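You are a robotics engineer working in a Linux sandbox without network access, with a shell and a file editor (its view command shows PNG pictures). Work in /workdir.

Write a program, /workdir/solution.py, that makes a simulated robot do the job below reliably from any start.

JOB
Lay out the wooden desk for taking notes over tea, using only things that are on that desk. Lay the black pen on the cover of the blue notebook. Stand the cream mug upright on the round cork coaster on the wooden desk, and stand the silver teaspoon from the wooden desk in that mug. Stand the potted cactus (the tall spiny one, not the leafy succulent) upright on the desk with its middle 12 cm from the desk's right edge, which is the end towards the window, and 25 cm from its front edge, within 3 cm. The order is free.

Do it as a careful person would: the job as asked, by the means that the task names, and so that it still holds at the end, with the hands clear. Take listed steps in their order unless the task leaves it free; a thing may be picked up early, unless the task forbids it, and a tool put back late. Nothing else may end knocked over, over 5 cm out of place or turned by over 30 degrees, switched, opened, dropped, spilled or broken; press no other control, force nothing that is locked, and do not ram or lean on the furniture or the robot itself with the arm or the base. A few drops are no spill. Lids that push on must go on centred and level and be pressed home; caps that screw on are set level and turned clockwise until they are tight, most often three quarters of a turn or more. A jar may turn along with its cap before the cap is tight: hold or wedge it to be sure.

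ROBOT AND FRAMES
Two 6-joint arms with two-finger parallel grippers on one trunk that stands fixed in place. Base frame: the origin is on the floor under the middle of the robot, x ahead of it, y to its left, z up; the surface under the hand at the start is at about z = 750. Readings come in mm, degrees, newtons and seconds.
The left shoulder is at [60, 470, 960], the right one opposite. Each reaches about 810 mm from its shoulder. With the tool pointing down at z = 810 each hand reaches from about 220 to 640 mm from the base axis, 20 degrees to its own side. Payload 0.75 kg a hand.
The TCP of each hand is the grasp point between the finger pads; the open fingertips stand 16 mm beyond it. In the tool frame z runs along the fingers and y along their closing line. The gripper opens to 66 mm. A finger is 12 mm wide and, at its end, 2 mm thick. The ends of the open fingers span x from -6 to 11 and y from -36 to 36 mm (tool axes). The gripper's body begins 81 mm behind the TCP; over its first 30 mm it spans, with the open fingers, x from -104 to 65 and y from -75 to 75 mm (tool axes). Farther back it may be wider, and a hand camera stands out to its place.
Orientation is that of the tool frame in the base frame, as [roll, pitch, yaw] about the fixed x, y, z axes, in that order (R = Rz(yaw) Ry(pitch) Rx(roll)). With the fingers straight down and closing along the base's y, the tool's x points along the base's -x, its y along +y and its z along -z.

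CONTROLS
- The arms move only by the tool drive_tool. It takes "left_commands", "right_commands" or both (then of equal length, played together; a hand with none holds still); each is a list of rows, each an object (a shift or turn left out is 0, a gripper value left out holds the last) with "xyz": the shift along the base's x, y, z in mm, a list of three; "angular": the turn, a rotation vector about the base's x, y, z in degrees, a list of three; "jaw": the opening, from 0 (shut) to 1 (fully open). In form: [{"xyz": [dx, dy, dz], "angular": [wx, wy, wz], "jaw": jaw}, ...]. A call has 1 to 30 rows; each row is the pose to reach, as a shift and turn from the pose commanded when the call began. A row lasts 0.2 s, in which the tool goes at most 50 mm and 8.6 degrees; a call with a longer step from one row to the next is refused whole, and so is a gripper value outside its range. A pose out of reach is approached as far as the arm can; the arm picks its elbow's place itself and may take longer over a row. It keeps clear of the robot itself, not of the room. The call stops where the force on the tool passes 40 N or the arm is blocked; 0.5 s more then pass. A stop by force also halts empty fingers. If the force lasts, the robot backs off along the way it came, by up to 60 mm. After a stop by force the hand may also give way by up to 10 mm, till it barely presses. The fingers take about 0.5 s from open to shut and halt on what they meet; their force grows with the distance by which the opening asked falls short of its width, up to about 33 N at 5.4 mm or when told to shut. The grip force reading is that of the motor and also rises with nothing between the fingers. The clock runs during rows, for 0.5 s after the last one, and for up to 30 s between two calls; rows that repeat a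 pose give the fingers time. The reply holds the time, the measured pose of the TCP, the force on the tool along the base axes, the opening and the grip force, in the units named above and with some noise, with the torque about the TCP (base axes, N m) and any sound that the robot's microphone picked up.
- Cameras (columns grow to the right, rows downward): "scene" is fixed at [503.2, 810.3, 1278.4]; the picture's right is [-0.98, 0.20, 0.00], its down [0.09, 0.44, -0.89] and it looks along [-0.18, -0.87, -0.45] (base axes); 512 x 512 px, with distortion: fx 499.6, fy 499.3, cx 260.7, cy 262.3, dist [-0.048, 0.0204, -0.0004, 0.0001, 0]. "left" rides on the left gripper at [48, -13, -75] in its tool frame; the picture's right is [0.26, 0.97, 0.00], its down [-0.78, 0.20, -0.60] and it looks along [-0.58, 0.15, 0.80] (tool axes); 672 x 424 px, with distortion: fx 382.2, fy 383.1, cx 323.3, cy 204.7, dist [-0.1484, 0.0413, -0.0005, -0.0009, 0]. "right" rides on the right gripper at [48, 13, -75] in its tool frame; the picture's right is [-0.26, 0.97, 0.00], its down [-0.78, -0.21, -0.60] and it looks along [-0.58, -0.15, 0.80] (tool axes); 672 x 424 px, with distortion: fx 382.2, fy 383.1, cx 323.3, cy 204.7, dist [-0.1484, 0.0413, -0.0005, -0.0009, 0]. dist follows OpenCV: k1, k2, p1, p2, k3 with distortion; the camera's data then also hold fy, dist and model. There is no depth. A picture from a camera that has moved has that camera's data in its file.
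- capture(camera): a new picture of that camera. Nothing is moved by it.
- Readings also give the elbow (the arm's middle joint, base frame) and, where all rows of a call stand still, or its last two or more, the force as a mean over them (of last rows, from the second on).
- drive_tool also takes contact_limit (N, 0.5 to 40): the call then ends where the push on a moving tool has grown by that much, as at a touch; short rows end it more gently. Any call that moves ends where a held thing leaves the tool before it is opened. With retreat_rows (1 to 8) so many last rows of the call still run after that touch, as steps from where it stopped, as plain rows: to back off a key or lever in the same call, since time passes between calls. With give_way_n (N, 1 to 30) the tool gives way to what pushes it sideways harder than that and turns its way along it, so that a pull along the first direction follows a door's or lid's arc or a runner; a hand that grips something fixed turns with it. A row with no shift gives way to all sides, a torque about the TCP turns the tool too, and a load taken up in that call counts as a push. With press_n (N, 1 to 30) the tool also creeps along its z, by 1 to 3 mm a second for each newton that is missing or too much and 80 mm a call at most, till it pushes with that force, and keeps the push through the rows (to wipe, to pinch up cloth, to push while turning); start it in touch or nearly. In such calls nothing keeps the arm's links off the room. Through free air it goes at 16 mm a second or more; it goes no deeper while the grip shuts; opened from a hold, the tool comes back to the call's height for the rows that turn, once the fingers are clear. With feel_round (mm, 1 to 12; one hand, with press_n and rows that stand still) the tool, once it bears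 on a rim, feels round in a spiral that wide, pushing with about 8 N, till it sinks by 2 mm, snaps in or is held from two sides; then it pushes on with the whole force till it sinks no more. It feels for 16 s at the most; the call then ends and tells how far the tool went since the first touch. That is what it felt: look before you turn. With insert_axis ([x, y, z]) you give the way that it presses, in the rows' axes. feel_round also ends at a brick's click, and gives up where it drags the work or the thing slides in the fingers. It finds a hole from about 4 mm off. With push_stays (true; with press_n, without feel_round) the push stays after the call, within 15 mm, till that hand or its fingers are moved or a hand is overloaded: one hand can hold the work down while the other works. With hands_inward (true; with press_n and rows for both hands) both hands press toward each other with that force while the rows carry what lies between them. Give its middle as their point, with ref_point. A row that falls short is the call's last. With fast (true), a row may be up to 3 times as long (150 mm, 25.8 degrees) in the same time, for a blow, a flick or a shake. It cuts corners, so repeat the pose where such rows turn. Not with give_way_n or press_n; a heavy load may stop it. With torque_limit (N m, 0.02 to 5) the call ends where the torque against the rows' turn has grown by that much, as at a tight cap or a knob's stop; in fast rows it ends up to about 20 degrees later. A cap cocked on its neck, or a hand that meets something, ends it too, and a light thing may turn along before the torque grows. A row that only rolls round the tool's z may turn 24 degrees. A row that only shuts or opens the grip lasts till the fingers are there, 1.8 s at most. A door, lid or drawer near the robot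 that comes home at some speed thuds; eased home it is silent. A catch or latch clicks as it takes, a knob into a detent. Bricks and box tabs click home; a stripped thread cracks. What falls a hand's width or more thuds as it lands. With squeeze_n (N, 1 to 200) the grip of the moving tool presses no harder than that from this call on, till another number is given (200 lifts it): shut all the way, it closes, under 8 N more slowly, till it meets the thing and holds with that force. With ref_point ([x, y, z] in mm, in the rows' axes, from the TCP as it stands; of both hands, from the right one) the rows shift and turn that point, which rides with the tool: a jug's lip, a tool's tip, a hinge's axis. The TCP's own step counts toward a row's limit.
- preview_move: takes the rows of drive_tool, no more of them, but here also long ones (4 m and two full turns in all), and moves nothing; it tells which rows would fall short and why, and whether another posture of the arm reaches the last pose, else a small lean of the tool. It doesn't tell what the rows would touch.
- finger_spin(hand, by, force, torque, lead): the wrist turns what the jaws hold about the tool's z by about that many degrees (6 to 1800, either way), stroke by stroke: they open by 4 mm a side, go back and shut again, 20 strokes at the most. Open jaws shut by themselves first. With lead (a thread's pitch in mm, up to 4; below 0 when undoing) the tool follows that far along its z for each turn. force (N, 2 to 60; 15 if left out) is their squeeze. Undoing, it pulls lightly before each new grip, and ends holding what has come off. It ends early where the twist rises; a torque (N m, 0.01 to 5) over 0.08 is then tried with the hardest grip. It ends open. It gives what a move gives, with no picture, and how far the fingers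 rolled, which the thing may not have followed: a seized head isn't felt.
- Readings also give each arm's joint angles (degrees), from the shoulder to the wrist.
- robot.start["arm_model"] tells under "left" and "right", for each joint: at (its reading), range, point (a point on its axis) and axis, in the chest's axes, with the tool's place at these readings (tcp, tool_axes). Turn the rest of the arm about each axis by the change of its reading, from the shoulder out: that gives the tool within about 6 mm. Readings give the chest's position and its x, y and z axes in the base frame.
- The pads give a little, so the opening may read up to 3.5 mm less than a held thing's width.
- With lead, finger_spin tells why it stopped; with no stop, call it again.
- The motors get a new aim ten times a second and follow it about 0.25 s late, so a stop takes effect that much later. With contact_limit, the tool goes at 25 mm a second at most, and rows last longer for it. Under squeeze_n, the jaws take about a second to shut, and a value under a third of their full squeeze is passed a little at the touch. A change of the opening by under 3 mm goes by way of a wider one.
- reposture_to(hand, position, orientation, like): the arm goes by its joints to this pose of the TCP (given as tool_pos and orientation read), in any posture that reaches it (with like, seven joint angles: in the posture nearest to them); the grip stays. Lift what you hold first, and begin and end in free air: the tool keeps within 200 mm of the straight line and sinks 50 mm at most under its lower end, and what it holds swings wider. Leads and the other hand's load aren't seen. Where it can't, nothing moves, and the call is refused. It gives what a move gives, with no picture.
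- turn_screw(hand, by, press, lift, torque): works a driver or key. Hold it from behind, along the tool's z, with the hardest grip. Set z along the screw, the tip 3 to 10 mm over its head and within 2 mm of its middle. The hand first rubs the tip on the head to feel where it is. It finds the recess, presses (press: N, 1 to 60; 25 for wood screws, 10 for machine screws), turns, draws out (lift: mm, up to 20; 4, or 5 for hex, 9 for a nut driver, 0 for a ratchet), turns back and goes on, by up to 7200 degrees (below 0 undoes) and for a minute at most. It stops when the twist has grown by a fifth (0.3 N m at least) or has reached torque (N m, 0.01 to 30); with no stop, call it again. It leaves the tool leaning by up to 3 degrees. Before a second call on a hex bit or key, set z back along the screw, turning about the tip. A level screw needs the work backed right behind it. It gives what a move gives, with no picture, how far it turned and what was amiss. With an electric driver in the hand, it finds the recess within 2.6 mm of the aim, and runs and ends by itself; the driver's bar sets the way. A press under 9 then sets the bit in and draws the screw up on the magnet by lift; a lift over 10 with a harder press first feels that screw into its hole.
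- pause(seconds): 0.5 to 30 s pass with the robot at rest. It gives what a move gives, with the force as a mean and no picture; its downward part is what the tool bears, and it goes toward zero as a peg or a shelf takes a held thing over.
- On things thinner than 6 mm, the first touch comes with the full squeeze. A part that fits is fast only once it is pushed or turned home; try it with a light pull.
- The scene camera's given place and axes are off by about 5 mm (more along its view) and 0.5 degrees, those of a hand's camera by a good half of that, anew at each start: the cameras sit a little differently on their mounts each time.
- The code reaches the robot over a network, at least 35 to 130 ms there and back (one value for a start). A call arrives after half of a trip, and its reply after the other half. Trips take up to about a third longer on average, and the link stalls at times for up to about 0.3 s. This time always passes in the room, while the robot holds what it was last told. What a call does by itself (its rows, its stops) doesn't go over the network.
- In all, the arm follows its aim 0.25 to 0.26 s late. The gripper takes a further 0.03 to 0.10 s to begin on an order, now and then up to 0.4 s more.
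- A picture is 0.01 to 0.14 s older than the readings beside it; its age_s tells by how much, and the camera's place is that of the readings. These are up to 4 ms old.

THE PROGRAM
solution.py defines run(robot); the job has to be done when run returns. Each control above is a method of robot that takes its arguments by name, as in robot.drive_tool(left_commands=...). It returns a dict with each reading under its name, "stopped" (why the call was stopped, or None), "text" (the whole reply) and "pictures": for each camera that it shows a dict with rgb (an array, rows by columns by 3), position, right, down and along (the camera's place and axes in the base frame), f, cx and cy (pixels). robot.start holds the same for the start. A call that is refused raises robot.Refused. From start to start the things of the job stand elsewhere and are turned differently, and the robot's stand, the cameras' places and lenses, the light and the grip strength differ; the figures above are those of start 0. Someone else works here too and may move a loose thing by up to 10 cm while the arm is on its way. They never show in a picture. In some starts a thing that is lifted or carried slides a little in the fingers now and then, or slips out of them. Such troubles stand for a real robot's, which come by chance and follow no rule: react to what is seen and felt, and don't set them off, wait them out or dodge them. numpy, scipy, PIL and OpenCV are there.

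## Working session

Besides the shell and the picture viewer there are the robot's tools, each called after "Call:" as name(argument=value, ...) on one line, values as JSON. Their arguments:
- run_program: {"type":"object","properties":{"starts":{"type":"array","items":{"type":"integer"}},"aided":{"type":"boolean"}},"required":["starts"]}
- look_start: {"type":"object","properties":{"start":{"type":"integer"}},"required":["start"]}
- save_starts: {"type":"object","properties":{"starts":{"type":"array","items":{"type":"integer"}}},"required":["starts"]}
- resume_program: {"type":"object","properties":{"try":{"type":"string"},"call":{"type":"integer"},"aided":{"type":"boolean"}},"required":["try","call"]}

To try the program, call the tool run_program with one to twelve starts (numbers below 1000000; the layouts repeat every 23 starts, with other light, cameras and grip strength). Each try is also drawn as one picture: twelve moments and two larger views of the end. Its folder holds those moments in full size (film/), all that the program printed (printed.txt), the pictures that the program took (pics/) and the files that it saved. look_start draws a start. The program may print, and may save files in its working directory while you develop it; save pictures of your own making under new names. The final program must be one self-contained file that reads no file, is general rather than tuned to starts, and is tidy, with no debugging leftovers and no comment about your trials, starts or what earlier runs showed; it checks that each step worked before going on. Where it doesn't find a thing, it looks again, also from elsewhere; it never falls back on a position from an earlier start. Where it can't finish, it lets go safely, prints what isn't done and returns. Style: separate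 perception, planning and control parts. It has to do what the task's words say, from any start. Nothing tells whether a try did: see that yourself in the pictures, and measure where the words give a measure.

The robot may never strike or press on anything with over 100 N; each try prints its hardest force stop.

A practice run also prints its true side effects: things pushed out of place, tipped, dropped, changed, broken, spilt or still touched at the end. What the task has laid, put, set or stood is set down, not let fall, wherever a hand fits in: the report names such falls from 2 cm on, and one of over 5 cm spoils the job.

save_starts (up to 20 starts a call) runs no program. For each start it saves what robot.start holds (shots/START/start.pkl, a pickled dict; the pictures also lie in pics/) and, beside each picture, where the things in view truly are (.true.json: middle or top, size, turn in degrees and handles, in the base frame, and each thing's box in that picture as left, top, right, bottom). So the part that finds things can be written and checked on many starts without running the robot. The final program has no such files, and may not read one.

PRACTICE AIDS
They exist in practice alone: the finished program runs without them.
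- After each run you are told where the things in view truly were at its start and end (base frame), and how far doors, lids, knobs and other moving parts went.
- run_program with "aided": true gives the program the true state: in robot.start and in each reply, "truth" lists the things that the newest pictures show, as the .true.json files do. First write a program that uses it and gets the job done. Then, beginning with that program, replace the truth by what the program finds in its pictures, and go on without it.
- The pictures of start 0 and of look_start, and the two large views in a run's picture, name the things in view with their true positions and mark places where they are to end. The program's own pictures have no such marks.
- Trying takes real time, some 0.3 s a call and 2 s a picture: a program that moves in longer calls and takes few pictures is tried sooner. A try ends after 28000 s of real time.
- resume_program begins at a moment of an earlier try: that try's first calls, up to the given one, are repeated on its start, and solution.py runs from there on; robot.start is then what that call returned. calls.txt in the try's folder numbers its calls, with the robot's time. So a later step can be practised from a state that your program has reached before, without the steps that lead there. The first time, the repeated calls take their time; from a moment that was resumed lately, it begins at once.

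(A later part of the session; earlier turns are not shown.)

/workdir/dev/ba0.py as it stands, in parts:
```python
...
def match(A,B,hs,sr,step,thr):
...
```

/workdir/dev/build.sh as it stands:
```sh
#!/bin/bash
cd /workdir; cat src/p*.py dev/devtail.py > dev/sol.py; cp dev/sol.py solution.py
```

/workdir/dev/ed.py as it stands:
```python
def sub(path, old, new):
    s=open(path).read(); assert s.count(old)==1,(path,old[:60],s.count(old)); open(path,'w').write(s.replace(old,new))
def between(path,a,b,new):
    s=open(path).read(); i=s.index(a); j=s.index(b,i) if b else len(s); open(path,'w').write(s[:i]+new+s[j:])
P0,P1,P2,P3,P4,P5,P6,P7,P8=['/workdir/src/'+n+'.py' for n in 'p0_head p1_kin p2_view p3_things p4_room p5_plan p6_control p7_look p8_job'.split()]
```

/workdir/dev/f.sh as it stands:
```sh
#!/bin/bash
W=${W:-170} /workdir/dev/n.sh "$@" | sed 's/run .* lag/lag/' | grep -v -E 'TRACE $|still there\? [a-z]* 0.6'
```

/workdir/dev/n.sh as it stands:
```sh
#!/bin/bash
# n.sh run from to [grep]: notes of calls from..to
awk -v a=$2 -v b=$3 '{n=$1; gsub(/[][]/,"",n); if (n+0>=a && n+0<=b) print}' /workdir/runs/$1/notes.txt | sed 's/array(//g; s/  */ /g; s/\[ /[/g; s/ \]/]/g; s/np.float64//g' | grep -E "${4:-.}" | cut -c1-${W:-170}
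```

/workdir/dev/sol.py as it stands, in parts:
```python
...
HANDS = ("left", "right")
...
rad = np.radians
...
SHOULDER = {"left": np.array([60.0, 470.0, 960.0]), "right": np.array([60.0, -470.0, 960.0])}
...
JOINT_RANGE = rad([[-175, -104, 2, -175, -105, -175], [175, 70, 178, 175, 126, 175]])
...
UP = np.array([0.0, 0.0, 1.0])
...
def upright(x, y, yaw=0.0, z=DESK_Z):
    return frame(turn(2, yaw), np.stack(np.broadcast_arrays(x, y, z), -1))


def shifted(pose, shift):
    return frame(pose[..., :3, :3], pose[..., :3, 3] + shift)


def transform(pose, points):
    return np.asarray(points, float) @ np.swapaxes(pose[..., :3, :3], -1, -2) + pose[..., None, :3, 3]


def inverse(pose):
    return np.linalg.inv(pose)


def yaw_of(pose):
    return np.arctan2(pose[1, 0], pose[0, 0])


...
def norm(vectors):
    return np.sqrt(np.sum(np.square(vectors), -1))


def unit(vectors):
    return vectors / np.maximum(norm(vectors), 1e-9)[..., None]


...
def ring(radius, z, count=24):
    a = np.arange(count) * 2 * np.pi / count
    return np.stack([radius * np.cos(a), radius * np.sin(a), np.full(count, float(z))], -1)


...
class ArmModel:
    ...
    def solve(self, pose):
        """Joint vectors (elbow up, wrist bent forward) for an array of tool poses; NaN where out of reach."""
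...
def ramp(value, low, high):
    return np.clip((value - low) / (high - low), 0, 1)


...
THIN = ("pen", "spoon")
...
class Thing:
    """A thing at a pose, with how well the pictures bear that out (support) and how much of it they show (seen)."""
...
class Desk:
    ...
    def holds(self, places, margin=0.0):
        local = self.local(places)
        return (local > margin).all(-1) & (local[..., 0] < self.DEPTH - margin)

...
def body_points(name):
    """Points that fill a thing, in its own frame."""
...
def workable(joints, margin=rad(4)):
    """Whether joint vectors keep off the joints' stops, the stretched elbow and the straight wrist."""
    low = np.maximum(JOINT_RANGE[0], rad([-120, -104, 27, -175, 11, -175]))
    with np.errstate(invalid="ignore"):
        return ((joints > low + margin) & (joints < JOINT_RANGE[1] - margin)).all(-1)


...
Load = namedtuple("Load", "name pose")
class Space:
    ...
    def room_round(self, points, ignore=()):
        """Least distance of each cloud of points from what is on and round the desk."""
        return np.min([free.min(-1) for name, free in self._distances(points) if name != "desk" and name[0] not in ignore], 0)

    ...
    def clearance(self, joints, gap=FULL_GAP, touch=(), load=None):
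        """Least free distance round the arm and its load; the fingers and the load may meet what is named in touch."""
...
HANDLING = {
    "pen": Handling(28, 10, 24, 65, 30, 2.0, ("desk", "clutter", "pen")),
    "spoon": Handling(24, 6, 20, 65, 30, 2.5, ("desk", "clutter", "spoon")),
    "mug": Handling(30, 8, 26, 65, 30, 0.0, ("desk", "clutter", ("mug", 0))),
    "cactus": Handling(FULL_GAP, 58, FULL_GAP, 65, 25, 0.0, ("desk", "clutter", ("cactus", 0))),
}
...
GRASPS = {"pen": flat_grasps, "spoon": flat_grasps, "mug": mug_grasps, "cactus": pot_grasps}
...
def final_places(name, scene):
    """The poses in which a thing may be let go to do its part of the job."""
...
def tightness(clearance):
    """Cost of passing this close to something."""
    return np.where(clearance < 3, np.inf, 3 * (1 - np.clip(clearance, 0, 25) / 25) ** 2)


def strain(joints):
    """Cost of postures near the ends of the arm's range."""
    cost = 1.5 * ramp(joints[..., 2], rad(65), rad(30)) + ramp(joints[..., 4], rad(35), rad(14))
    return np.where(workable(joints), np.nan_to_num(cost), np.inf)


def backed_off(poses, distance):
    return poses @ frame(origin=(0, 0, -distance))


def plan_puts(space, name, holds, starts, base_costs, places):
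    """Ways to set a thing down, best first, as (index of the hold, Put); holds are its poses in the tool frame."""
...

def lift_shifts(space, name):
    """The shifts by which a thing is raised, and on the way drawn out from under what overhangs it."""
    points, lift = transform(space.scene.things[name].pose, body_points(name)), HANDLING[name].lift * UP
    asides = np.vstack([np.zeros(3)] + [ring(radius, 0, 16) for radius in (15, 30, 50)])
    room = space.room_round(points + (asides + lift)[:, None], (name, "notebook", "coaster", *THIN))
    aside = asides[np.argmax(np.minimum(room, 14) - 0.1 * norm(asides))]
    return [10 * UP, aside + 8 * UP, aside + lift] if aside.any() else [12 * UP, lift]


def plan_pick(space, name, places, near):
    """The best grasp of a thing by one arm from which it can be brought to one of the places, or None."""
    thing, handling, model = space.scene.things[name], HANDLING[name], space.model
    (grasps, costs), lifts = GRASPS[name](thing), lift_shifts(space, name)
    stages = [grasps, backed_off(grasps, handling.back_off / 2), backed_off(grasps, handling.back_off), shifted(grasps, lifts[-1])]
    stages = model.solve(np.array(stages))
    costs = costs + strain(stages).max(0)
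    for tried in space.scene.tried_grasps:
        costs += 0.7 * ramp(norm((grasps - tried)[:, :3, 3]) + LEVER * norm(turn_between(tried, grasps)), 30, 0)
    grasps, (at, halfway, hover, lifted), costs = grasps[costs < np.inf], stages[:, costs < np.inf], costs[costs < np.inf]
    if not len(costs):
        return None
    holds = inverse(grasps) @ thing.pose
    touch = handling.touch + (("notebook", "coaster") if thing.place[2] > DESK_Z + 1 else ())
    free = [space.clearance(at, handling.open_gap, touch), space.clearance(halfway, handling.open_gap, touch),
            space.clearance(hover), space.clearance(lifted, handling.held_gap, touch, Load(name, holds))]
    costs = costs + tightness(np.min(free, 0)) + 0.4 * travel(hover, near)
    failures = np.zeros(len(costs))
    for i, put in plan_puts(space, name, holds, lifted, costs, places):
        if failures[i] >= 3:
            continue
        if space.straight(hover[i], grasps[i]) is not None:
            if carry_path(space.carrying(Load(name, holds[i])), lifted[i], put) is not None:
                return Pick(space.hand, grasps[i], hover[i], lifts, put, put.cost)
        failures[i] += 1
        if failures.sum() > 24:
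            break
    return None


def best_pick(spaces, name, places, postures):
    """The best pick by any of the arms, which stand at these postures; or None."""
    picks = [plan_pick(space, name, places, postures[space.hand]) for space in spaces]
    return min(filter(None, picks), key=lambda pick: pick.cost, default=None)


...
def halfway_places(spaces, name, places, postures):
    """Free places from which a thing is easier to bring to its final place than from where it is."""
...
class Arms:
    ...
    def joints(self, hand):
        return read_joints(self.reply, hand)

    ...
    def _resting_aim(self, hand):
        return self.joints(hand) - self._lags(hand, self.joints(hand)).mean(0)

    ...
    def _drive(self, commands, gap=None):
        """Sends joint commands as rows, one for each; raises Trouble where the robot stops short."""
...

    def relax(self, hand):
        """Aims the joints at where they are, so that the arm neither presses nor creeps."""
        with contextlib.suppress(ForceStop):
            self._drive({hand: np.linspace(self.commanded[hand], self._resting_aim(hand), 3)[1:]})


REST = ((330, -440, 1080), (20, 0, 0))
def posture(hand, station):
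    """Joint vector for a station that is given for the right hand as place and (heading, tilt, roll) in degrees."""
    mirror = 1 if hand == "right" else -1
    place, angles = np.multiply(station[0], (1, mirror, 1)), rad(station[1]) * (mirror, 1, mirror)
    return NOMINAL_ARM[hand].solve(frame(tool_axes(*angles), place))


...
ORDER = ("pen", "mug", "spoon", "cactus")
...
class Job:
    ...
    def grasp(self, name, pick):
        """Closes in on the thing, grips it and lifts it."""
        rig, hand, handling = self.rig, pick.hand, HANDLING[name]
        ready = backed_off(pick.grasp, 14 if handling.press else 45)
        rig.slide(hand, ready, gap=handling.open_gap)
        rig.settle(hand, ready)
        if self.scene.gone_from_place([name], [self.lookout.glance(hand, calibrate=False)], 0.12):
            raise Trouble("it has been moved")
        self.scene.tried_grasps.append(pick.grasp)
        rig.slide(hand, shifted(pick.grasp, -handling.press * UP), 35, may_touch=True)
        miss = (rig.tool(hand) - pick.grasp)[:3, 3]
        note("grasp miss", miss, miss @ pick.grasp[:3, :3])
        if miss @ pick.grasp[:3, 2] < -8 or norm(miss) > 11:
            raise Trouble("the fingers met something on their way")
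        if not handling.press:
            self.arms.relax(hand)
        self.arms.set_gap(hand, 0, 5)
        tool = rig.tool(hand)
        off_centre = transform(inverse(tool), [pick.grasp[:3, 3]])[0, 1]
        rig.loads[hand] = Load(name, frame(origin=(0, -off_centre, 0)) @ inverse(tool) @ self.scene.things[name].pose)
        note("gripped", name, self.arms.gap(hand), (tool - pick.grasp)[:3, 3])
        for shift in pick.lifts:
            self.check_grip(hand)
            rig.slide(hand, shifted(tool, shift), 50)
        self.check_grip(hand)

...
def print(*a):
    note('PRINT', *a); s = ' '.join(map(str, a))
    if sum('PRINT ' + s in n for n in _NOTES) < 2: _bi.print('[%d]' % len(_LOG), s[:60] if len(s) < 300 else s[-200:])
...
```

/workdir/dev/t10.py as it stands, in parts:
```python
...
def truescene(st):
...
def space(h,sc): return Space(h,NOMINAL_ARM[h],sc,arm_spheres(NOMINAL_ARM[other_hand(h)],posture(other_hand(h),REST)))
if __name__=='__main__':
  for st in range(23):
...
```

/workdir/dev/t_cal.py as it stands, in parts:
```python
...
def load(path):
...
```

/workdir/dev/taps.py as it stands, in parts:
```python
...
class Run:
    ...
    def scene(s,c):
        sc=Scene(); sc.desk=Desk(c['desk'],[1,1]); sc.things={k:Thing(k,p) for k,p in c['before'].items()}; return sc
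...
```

```bash
cd /workdir && W=150 dev/f.sh 016_start18 66 82 'moved left|FORCE|TRUE|pick|PRINT|grip'; echo; W=150 dev/f.sh 016_start19 118 135 'TRUE|pick|PRINT|gripped|relocate'; grep -h -B1 -A1 "FORCE" runs/016_start1[34]/notes.txt | grep FORCE
```

```text
[66] moved left miss [-0.74 -0.16 -1.62] lag [-0.21 2.75 0.11 0.34 0.65 -0.11] F [15.0, -7.4, -5.2] 
[67] moved left miss [-0.14 0.74 -2.12] lag [-0.1 2.81 0.33 0.01 0.26 -0.14] F [26.9, -13.8, -2.5] 
[68] moved left miss [0.56 -1.06 1.18] lag [0.08 2.88 0.53 0.14 0.2 -0.15] F [0.9, -0.4, -7.4] 
[69] moved left miss [0.16 1.34 -0.32] lag [-0.04 2.86 -0.11 -0.29 0.26 0.39] F [12.1, -5.9, -4.4] 
[71] moved left miss [-0.77 -0.61 -0.16] lag [0.16 0.34 1.25 -0.19 -0.33 0.38] F [-32.1, 15.6, 2.0] 
[73] TRUE mug [673.0, 133.0, 798.0] yaw -155.0 tilt 1 was [668.0, 138.0, 797.0]
[73] gripped mug 8.6 [-0.43 -2.66 1.4]
[74] TRUE held mug [674.0, 132.0, 803.0] off [10. -0.8 -1.4] in tool [-6.2 3.8 7.] tilt 2 believed 1 gap 7.8
[74] moved left miss [-0.07 0.45 -5.09] lag [-0.03 4.6 -0.81 0.08 1.35 0.24] F [1.3, -1.2, -11.3] 
[75] TRUE held mug [673.0, 134.0, 798.0] off [11.1 -0.6 -2.2] in tool [-6.5 4.5 8.1] tilt 2 believed 1 gap 7.8
[75] FORCE STOP [37.0]
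[76] TRUE held mug [670.0, 135.0, 799.0] off [11. -0.7 -1.9] in tool [-6.8 4.4 7.7] tilt 1 believed 2 gap 7.8
[76] FORCE STOP [37.0]
[77] TRUE held mug [671.0, 134.0, 800.0] off [10.4 -1.3 -1.3] in tool [-6.9 3.6 7.2] tilt 1 believed 2 gap 7.8
[77] FORCE STOP [37.0]
[78] TRUE held mug [671.0, 134.0, 800.0] off [10.1 -1.3 -1.5] in tool [-6.5 3.5 7.1] tilt 1 believed 2 gap 7.8
[78] FORCE STOP [37.0]
[78] PRINT mug: stopped in row 4 (left hand): the force on the tool passed its limit at 40 N (the readings are from after the stop)
[79] TRUE held mug [621.0, 131.0, 814.0] off [11.1 2.5 -1.2] in tool [-7.9 2.5 7.9] tilt 1 believed 1 gap 7.8
[79] moved left miss [-3.58 0.19 -13.24] lag [0.32 4.85 -0.16 -1.01 0.38 0.79] F [23.3, -15.7, -8.8] 
[81] TRUE held mug [620.0, 130.0, 814.0] off [10.9 1.8 -1.9] in tool [-7.2 1.8 8.3] tilt 1 believed 1 gap 7.8
[82] in grip [(0.82, 0.9, 2, 5), (0.52, 0.98, 11, 16), (0.42, 0.9, 16, 20)]

[118] relocate spoon [326. -134. 750.] [([327.4, -135.9, 750.]), 0.61, 0.77, 1.0), ([324.6, -133.1, 750.]), 0.39, 0.72, 1.0), ([327.4, -135.9, 750.]),
[119] pick left tilt 30.0 [-38.67 0. 18.31] 2.5
[125] gripped spoon 7.1 [2.13 -0.56 1.52]
[126] TRUE held spoon [328.0, -135.0, 763.0] off [0.4 -2.1 1.3] in tool [-2.2 -1.1 -0.3] tilt 5 believed 0 gap 7.1
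[127] TRUE held spoon [329.0, -136.0, 787.0] off [0.3 -1.6 1.3] in tool [-1.8 -0.9 -0.5] tilt 5 believed 0 gap 7.1
[128] TRUE held spoon [331.0, -9.0, 758.0] off [-36.3 76.3 -178.2] in tool [69.7 -155.5 99.1] tilt 176 believed 44 gap 0.0
[128] PRINT spoon: stopped in row 13 (left hand): the held thing left the tool
[133] relocate spoon [372. -84. 750.] [([327.5, -6. , 750.]), 0.5, 0.64, 1.0), ([311.7, 16.8, 750.]), 0.19, 0.46, 0.83), ([336.3, -17.1, 750.]), 0.15,
[135] relocate spoon [327. -6. 750.] [([336., -16., 750.]), 0.47, 0.6, 1.0), ([327.2, -2.7, 750.]), 0.31, 0.61, 1.0), ([319.4, 6.1, 750.]), 0.22, 0.47
[69] FORCE STOP [44.0]
[70] FORCE STOP [48.0]
[97] FORCE STOP [45.0]
[98] FORCE STOP [48.0]
```

```bash
cd /workdir && python3 - <<'E'
import pickle,glob,numpy as np
np.set_printoptions(suppress=True,precision=0)
for r in sorted(glob.glob('runs/01[456]_start*')):
    s,log=pickle.load(open(r+'/rec.pkl','rb'))
    for i,(n,k,o) in enumerate(log):
        if not isinstance(o,str) and o.get('stopped') and 'force' in o['stopped']:
            h='left' if 'left_commands' in k else 'right'; p=log[i-1][2]
            q=np.array(o[h+'_joint angles']); 
            print(r[5:],i+1,h,o['stopped'][11:17],'of',len(k[h+'_commands']),np.array(k[h+'_commands'][-1]['xyz']),k[h+'_commands'][-1].get('jaw'),'elbow',q[3],'gap',o[h+'_finger_gap'],'F',np.array(o[h+'_force']),'before',np.array(p.get(h+'_force',[0])))
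E
```

```text
014_start3 119 right row 1  of 5 [0. 0. 0.] 0.0 elbow 94.1 gap 7.6 F [-3. -3.  1.] before [ 2.  5. 12.]
014_start4 73 left row 4  of 4 [ 1. -2. 38.] None elbow 42.9 gap 8.8 F [ 8. -9.  0.] before [ 10. -11.   0.]
014_start4 103 right row 1  of 5 [0. 0. 0.] 0.0 elbow 134.5 gap 16.6 F [2. 3. 1.] before [-13.  -9.  19.]
014_start8 41 left row 1  of 5 [0. 0. 0.] 0.0 elbow 89.8 gap 8.6 F [-3.  2. -0.] before [-3.  3. 14.]
015_start4 98 right row 1  of 5 [0. 0. 0.] 0.0 elbow 134.8 gap 17.5 F [-6.  1.  1.] before [-15. -10.  20.]
016_start13 69 right row 3  of 10 [-136.   96.   -1.] None elbow 43.8 gap 4.3 F [-31. -20.  -4.] before [ -4.  -2. -14.]
016_start13 70 right row 4  of 16 [-130.   96.   15.] None elbow 48.0 gap 4.3 F [-28. -20.  -2.] before [-31. -20.  -4.]
016_start14 97 left row 2  of 14 [-275. -100.    7.] None elbow 45.5 gap 8.0 F [-21.  16.  -3.] before [ 22. -17. -19.]
016_start14 98 left row 4  of 27 [-267. -101.   36.] None elbow 48.0 gap 8.0 F [-24.  20.  -0.] before [-21.  16.  -3.]
016_start18 75 left row 3  of 5 [-3.  1. 17.] None elbow 37.2 gap 7.8 F [-24.  10.  -2.] before [  1.  -1. -11.]
016_start18 76 left row 5  of 5 [ 1. -1. 43.] None elbow 36.8 gap 7.8 F [-20.   9.  -1.] before [-24.  10.  -2.]
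016_start18 77 left row 5  of 5 [ 5. -2. 48.] None elbow 36.9 gap 7.8 F [-16.   8.  -3.] before [-20.   9.  -1.]
016_start18 78 left row 4  of 5 [ 4. -2. 47.] None elbow 37.2 gap 7.8 F [-16.   8.  -1.] before [-16.   8.  -3.]
016_start19 124 left row 1  of 5 [0. 0. 0.] 0.0 elbow 66.2 gap 10.5 F [-3. 13.  1.] before [-8. 21.  9.]
016_start22 117 right row 1  of 5 [0. 0. 0.] 0.0 elbow 127.2 gap 17.1 F [-1.  0. -1.] before [-12.  -6.  17.]
```

```bash
cd /workdir && python3 - <<'E'
import sys; sys.path.insert(0,'dev')
from ed import *
between(P5,'def lift_shifts','def plan_pick','''def lift_shifts(space, name):
    """The shifts by which a thing is raised, and drawn out from under what overhangs it or in from the end of the reach."""
    thing, lift = space.scene.things[name], HANDLING[name].lift * UP
    asides = np.vstack([np.zeros(3)] + [ring(radius, 0, 16) for radius in (15, 30, 50)])
    room = space.room_round(transform(thing.pose, body_points(name)) + (asides + lift)[:, None], (name, "notebook", "coaster", *THIN))
    inward = (SHOULDER[space.hand] - thing.place) * [1, 1, 0]
    wished = 50 * unit(inward) * ramp(norm(inward), 610, 680)
    aside = asides[np.argmax(np.minimum(room, 14) - 0.1 * norm(asides - wished))]
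    return [10 * UP, aside + 8 * UP, aside + lift] if room[0] < 14 and aside.any() else [0.25 * aside + 14 * UP, aside + lift]


''')
between(P6,'    def relax','REST = ','''    def relax(self, hand, share=1.0):
        """Aims the joints at where they are, or by a share of that, so that the arm neither presses nor creeps."""
        aim = self.commanded[hand] + share * (self._resting_aim(hand) - self.commanded[hand])
        with contextlib.suppress(ForceStop):
            self._drive({hand: np.linspace(self.commanded[hand], aim, 3)[1:]})


''')
sub(P8,'''        if not handling.press:
            self.arms.relax(hand)
''','''        self.arms.relax(hand, 0.35 if handling.press else 1.0)
''')
E
dev/build.sh; python3 dev/t10.py 2>&1 | cut -c1-210
```

```text
 0 pen l 2.0 t 0/ 0  -2  | mug l 2.4 t30/30  81  | spoon r 2.9 t20/50 -42  | cactus r 2.2 t58/58  32  0.6s
 1 pen l 1.4 t 0/ 0  -2  | mug l 1.5 t20/20  80  | spoon r 5.3 t23/51 -42  | cactus r 3.0 t58/58  32  0.8s
 2 pen l 1.6 t 0/ 0  -2  | mug r 2.0 t20/20  80  | spoon r 3.1 t20/50 -34  | cactus r 2.2 t58/58  32  0.8s
 3 pen l 2.0 t10/10   3  | mug l 4.4 t40/40  82  | spoon r 3.1 t20/50 -33  | cactus r 2.4 t50/50  32  0.6s
 4 pen l 2.9 t 0/ 0  32  | mug l 4.1 t40/40  82  | spoon r 3.0 t30/40 -34  | cactus r 1.7 t50/50  32  0.8s
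 5 pen l 2.1 t 0/ 0  -2* | mug l 5.4 t50/50  84  | spoon r 4.7 t 0/70 -38  | cactus r 1.7 t50/50  32  0.8s
 6 pen l 1.6 t 0/ 0  -2  | mug l 2.7 t30/30  81  | spoon l 6.4 t16/60 -33  | cactus r 1.8 t50/50  32  0.8s
 7 pen l 3.3 t12/12  -2* | mug r 1.8 t20/20  80  | spoon [direct None via ('r', 5.9, array([ 368.00, -285.00]), array([ 30.00,   0.00,  30.00]))]r 2.9 t30/40 -34  | cactus r 1.6 t50/50  32  10.3s
 8 pen l 1.2 t 0/ 0  -2  | mug l 3.7 t30/30  81  | spoon l 3.5 t10/60 -33  | cactus r 2.8 t50/50  32  0.7s
 9 pen r 3.6 t12/12   2  | mug r 2.0 t20/20  80  | spoon r 3.7 t 0/70 -38  | cactus r 2.1 t50/50  32* 0.8s
10 pen r 2.3 t20/20  -2  | mug r 2.1 t30/30  81  | spoon r 3.1 t30/40 -33  | cactus r 2.4 t58/58  32  0.7s
11 pen l 1.7 t 0/ 0   2  | mug l 5.1 t40/40  82  | spoon r 3.3 t20/50 -34  | cactus r 1.8 t50/50  32  0.7s
12 pen l 3.0 t16/16   3  | mug r 2.0 t30/30  81  | spoon r 3.0 t30/40 -34  | cactus r 3.3 t50/50  32  0.6s
13 pen l 1.9 t10/10  -2  | mug r 2.7 t30/30  81  | spoon l 3.8 t10/60 -33  | cactus r 2.3 t58/58  32  0.7s
14 pen l 2.4 t20/20  -2  | mug r 3.0 t30/30  81  | spoon r 2.8 t30/40 -34  | cactus r 2.2 t58/58  32  0.7s
15 pen l 2.5 t20/20   3  | mug l 4.5 t40/40  82  | spoon r 4.3 t10/80 -46  | cactus r 3.5 t58/58  32  0.7s
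16 pen l 2.9 t30/30  -3  | mug r 2.9 t30/30  81  | spoon r 3.7 t 0/70 -34  | cactus r 1.6 t50/50  32  0.9s
17 pen l 3.2 t16/16   2  | mug l 3.5 t40/40  82  | spoon r 3.5 t10/60 -34  | cactus r 1.7 t50/50  32  0.9s
18 pen l 1.3 t 0/ 0  -2  | mug l 4.2 t40/40  82  | spoon r 3.6 t 0/70 -42  | cactus r 1.7 t50/50  32  0.7s
19 pen l 2.7 t12/12  -2  | mug l 2.1 t20/20  80  | spoon [direct None via ('r', 3.6, array([ 329.00, -131.00]), array([ 30.00,   0.00,  30.00]))]r 2.9 t30/40 -34  | cactus r 2.1 t58/58  32  13.1s
20 pen l 2.8 t 0/ 0   2  | mug r 2.0 t20/20  80  | spoon [direct 8.3 via ('r', 2.9, array([ 346.00, -229.00]), array([ 15.00,   0.00,  30.00]))]r 3.2 t20/50 -34  | cactus r 1.7 t50/50  32  11.3s
21 pen l 2.0 t10/10  -3  | mug l 4.0 t40/40  82  | spoon r 3.5 t10/60 -41  | cactus r 2.0 t50/50  32  0.6s
22 pen l 4.1 t40/40   2  | mug l 2.7 t40/40  82  | spoon r 3.6 t30/40 -34  | cactus r 1.8 t50/50  32  0.7s
```

```bash
cd /workdir && cat > dev/moves.py <<'E'
import glob,re,numpy as np,sys
for r in sorted(glob.glob(sys.argv[1])):
    try: N=open(r+'/notes.txt').read().split('\n')
    except: continue
    held=set(); yaw={}
    for l in N:
        m=re.match(r'\[(\d+)\]\s+TRUE held (\w+)',l)
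        if m: held.add(m[2][-3:])
        m=re.match(r'\[(\d+)\]\s+TRUE ([a-z ]+) (\[.*?\]) yaw (\S+) tilt (\S+) was (.*)',l)
        if m and 'held' not in m[2]:
            a,b=eval(m[3]),eval(m[6])
            if b and np.hypot(a[0]-b[0],a[1]-b[1])>22: print(r[5:],m[1],m[2],b,'->',a,'d %.0f'%np.hypot(a[0]-b[0],a[1]-b[1]),'yaw',yaw[m[2]],m[4],'(held before)' if m[2][-3:] in held else '')
            yaw[m[2]]=m[4]
E
python3 dev/moves.py 'runs/0*' | grep -v "teaspoon.*held before"
```

```text
011_start1 57 mug [438.0, 104.0, 797.0] -> [478.0, 61.0, 797.0] d 59 yaw 98.0 87.0 
011_start9 78 teaspoon [290.0, -226.0, 757.0] -> [350.0, -210.0, 757.0] d 62 yaw 76.0 77.0 
011_start9 131 potted cactus [544.0, -506.0, 811.0] -> [613.0, -570.0, 780.0] d 94 yaw 72.0 11.0 
013_start1 39 pen [271.0, 84.0, 755.0] -> [221.0, 160.0, 755.0] d 91 yaw -59.0 -59.0 
013_start20 63 mug [590.0, -112.0, 797.0] -> [614.0, -56.0, 797.0] d 61 yaw 68.0 68.0 
014_start11 40 pen [441.0, 92.0, 755.0] -> [376.0, 91.0, 755.0] d 65 yaw -175.0 -175.0 
014_start20 64 mug [590.0, -112.0, 797.0] -> [556.0, -167.0, 797.0] d 65 yaw 68.0 70.0 
015_start4 72 coaster [320.0, -62.0, 753.0] -> [296.0, -65.0, 753.0] d 24 yaw -179.0 -178.0 
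016_start14 79 mug [603.0, -70.0, 797.0] -> [603.0, 1.0, 797.0] d 71 yaw -41.0 -41.0 
016_start22 99 teaspoon [310.0, -269.0, 757.0] -> [396.0, -290.0, 757.0] d 89 yaw 85.0 85.0 
```

```bash
cd /workdir && cat > dev/t13.py <<'E'
from t10 import *
rs=np.random.default_rng(int(sys.argv[2])); n=sys.argv[1]; tot=0; out=[]
for st in range(23):
    for k in range(3):
        sc=truescene(st)
        for m in ORDER[:ORDER.index(n)]:
            P=final_places(m,sc).poses; sc.things[m]=Thing(m,P[rs.integers(len(P))])
        for _ in range(50):
            a=rs.uniform(0,6.28); d=rs.uniform(58,98)*np.array([np.cos(a),np.sin(a),0]); P=shifted(sc.things[n].pose,d); pts=transform(P,body_points(n))
            if space('left',sc).room_round(pts,(n,))>8 and sc.desk.holds(pts,5).all(): break
        else: continue
        sc.things[n]=Thing(n,P); tot+=1
        S=[space(h,sc) for h in HANDS]; R={h:posture(h,REST) for h in HANDS}
        p=best_pick(S,n,final_places(n,sc),R)
        if p is None:
            hw=halfway_places(S,n,final_places(n,sc),R); p=hw and best_pick(S,n,hw,R)
        if p is None: out.append('%d:%s y%.0f r%.0f'%(st,P[:2,3].round().astype(int),np.degrees(yaw_of(P)),min(norm((P[:3,3]-SHOULDER[h])[:2]) for h in HANDS)))
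print(n,len(out),'of',tot,*out,sep=' | ')
E
(python3 dev/t13.py pen 0; python3 dev/t13.py spoon 0) & (python3 dev/t13.py mug 0; python3 dev/t13.py cactus 0); wait
```

```text
mug | 4 | of | 69 | 3:[ 705   29] y-113 r781 | 11:[ 709   46] y149 r775 | 11:[ 731   83] y149 r775 | 16:[ 656   11] y73 r752
pen | 3 | of | 69 | 1:[ 179   58] y-59 r429 | 19:[164 -10] y-99 r472 | 19:[ 158   10] y-99 r470
spoon | 0 | of | 69
cactus | 18 | of | 69 | 0:[ 713 -138] y117 r732 | 0:[ 739 -189] y117 r735 | 1:[ 780 -167] y-112 r782 | 2:[ 785 -277] y41 r750 | 3:[683 -90] y-178 r730 | 6:[ 722 -158] y-85 r732 | 8:[ 766 -243] y-56 r741 | 8:[ 777 -188] y-56 r770 | 12:[ 793 -335] y10 r745 | 13:[ 746 -151] y109 r756 | 13:[ 729 -153] y109 r740 | 14:[ 792 -288] y-81 r755 | 14:[ 799 -336] y-81 r751 | 15:[ 782 -216] y-59 r766 | 15:[ 825 -258] y-59 r794 | 15:[ 787 -226] y-59 r767 | 21:[ 796 -325] y6 r750 | 21:[ 761 -271] y6 r729
```

```bash
cd /workdir && cat > dev/t14.py <<'E'
from t10 import *
def why(st,n,xy,h):
    sc=truescene(st)
    for m in ORDER[:ORDER.index(n)]: sc.things[m]=Thing(m,final_places(m,sc).poses[0])
    sc.things[n]=thing=Thing(n,upright(*xy,yaw_of(sc.things[n].pose))); S=space(h,sc); H=HANDLING[n]
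    (g,c),lifts=GRASPS[n](thing),lift_shifts(S,n)
    st_=S.model.solve(np.array([g,backed_off(g,H.back_off/2),backed_off(g,H.back_off),shifted(g,lifts[-1])])); ok=np.isfinite(strain(st_).max(0))
    o=[st,n,xy,'reach',np.isfinite(strain(st_)).sum(1),lifts[-1].round()]
    if ok.any():
        g=g[ok]; at,hf,hv,lf=st_[:,ok]; holds=inverse(g)@thing.pose
        F=np.array([S.clearance(at,H.open_gap,H.touch),S.clearance(hf,H.open_gap,H.touch),S.clearance(hv),S.clearance(lf,H.held_gap,H.touch,Load(n,holds))])
        o+=['free',F.max(1).round(),(F.min(0)>3).sum()]
        P=list(itertools.islice(plan_puts(S,n,holds,lf,c[ok]+tightness(F.min(0)),final_places(n,sc)),50)); o+=['puts',len(P)]
    p=plan_pick(S,n,final_places(n,sc),posture(h,REST)); print(*o,p and round(p.cost,1))
if __name__=='__main__':
  for st,xy in ((0,(713,-138)),(0,(739,-189)),(2,(785,-277)),(3,(683,-90)),(8,(766,-243)),(12,(793,-335)),(14,(799,-336)),(21,(761,-271)),(15,(787,-226)),(15,(825,-258))): why(st,'cactus',xy,'right')
  for st,xy in ((3,(705,29)),(11,(731,83)),(16,(656,11))): why(st,'mug',xy,'left')
  for st,xy in ((1,(179,58)),(19,(164,-10))): why(st,'pen',xy,'left')
E
python3 dev/t14.py
```

```text
0 cactus (713, -138) reach [   0  107  170  227] [-46.00 -19.00  25.00] None
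0 cactus (739, -189) reach [   0  107  178  218] [-46.00 -19.00  25.00] None
2 cactus (785, -277) reach [   0   51  127  153] [-46.00 -19.00  25.00] None
3 cactus (683, -90) reach [   2  117  187  231] [-46.00 -19.00  25.00] None
8 cactus (766, -243) reach [   0   81  162  184] [-46.00 -19.00  25.00] None
12 cactus (793, -335) reach [   0   56  127  175] [-50.00   0.00  25.00] None
14 cactus (799, -336) reach [   0   42  124  144] [-50.00   0.00  25.00] None
21 cactus (761, -271) reach [   3  121  190  233] [-46.00 -19.00  25.00] None
15 cactus (787, -226) reach [  0   3  88  95] [-46.00 -19.00  25.00] None
15 cactus (825, -258) reach [  0   0  15   2] [-46.00 -19.00  25.00] None
3 mug (705, 29) reach [ 0  0  6  8] [-35.00  35.00  30.00] None
11 mug (731, 83) reach [  0   1  12  15] [-46.00  19.00  30.00] None
16 mug (656, 11) reach [  0   6  15  21] [-35.00  35.00  30.00] None
1 pen (179, 58) reach [ 361  357  342  346] [ 50.00   0.00  30.00] free [-0.00 17.00 20.00 18.00] 0 puts 0 None
19 pen (164, -10) reach [ 291  286  274  295] [ 50.00   0.00  30.00] free [-27.00 -14.00 -17.00  27.00] 0 puts 0 None
```

```bash
cd /workdir && python3 - <<'E'
import sys; sys.path.insert(0,'dev')
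from ed import *
sub(P5,'''    low = np.maximum(JOINT_RANGE[0], rad([-120, -104, 27, -175, 11, -175]))
''','''    low, margin = np.maximum(JOINT_RANGE[0], rad([-120, -104, 27, -175, 11, -175])), margin * np.array([1, 0.35, 1, 1, 1, 1])
''')
sub(P5,'''ramp(joints[..., 2], rad(65), rad(30)) + ramp(joints[..., 4], rad(35), rad(14))
''','''ramp(joints[..., 2], rad(65), rad(30)) + ramp(joints[..., 4], rad(35), rad(14)) + ramp(joints[..., 1], rad(65), rad(69))
''')
E
dev/build.sh; python3 dev/t14.py | head -8
```

```text
0 cactus (713, -138) reach [  17  124  194  231] [-46.00 -19.00  25.00] free [ 12.00  14.00  27.00  50.00] 7 puts 50 5.8
0 cactus (739, -189) reach [  22  114  180  250] [-46.00 -19.00  25.00] free [ 13.00  15.00  27.00  59.00] 10 puts 50 5.3
2 cactus (785, -277) reach [   0   72  149  169] [-46.00 -19.00  25.00] None
3 cactus (683, -90) reach [  29  123  196  241] [-46.00 -19.00  25.00] free [ 13.00  15.00  27.00  25.00] 4 puts 50 5.6
8 cactus (766, -243) reach [   2  103  168  203] [-46.00 -19.00  25.00] free [ 12.00  14.00  27.00  47.00] 1 puts 50 6.6
12 cactus (793, -335) reach [   0   78  130  197] [-50.00   0.00  25.00] None
14 cactus (799, -336) reach [   0   57  125  168] [-50.00   0.00  25.00] None
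21 cactus (761, -271) reach [  31  124  196  251] [-46.00 -19.00  25.00] free [ 13.00  15.00  27.00  71.00] 11 puts 50 5.0
```

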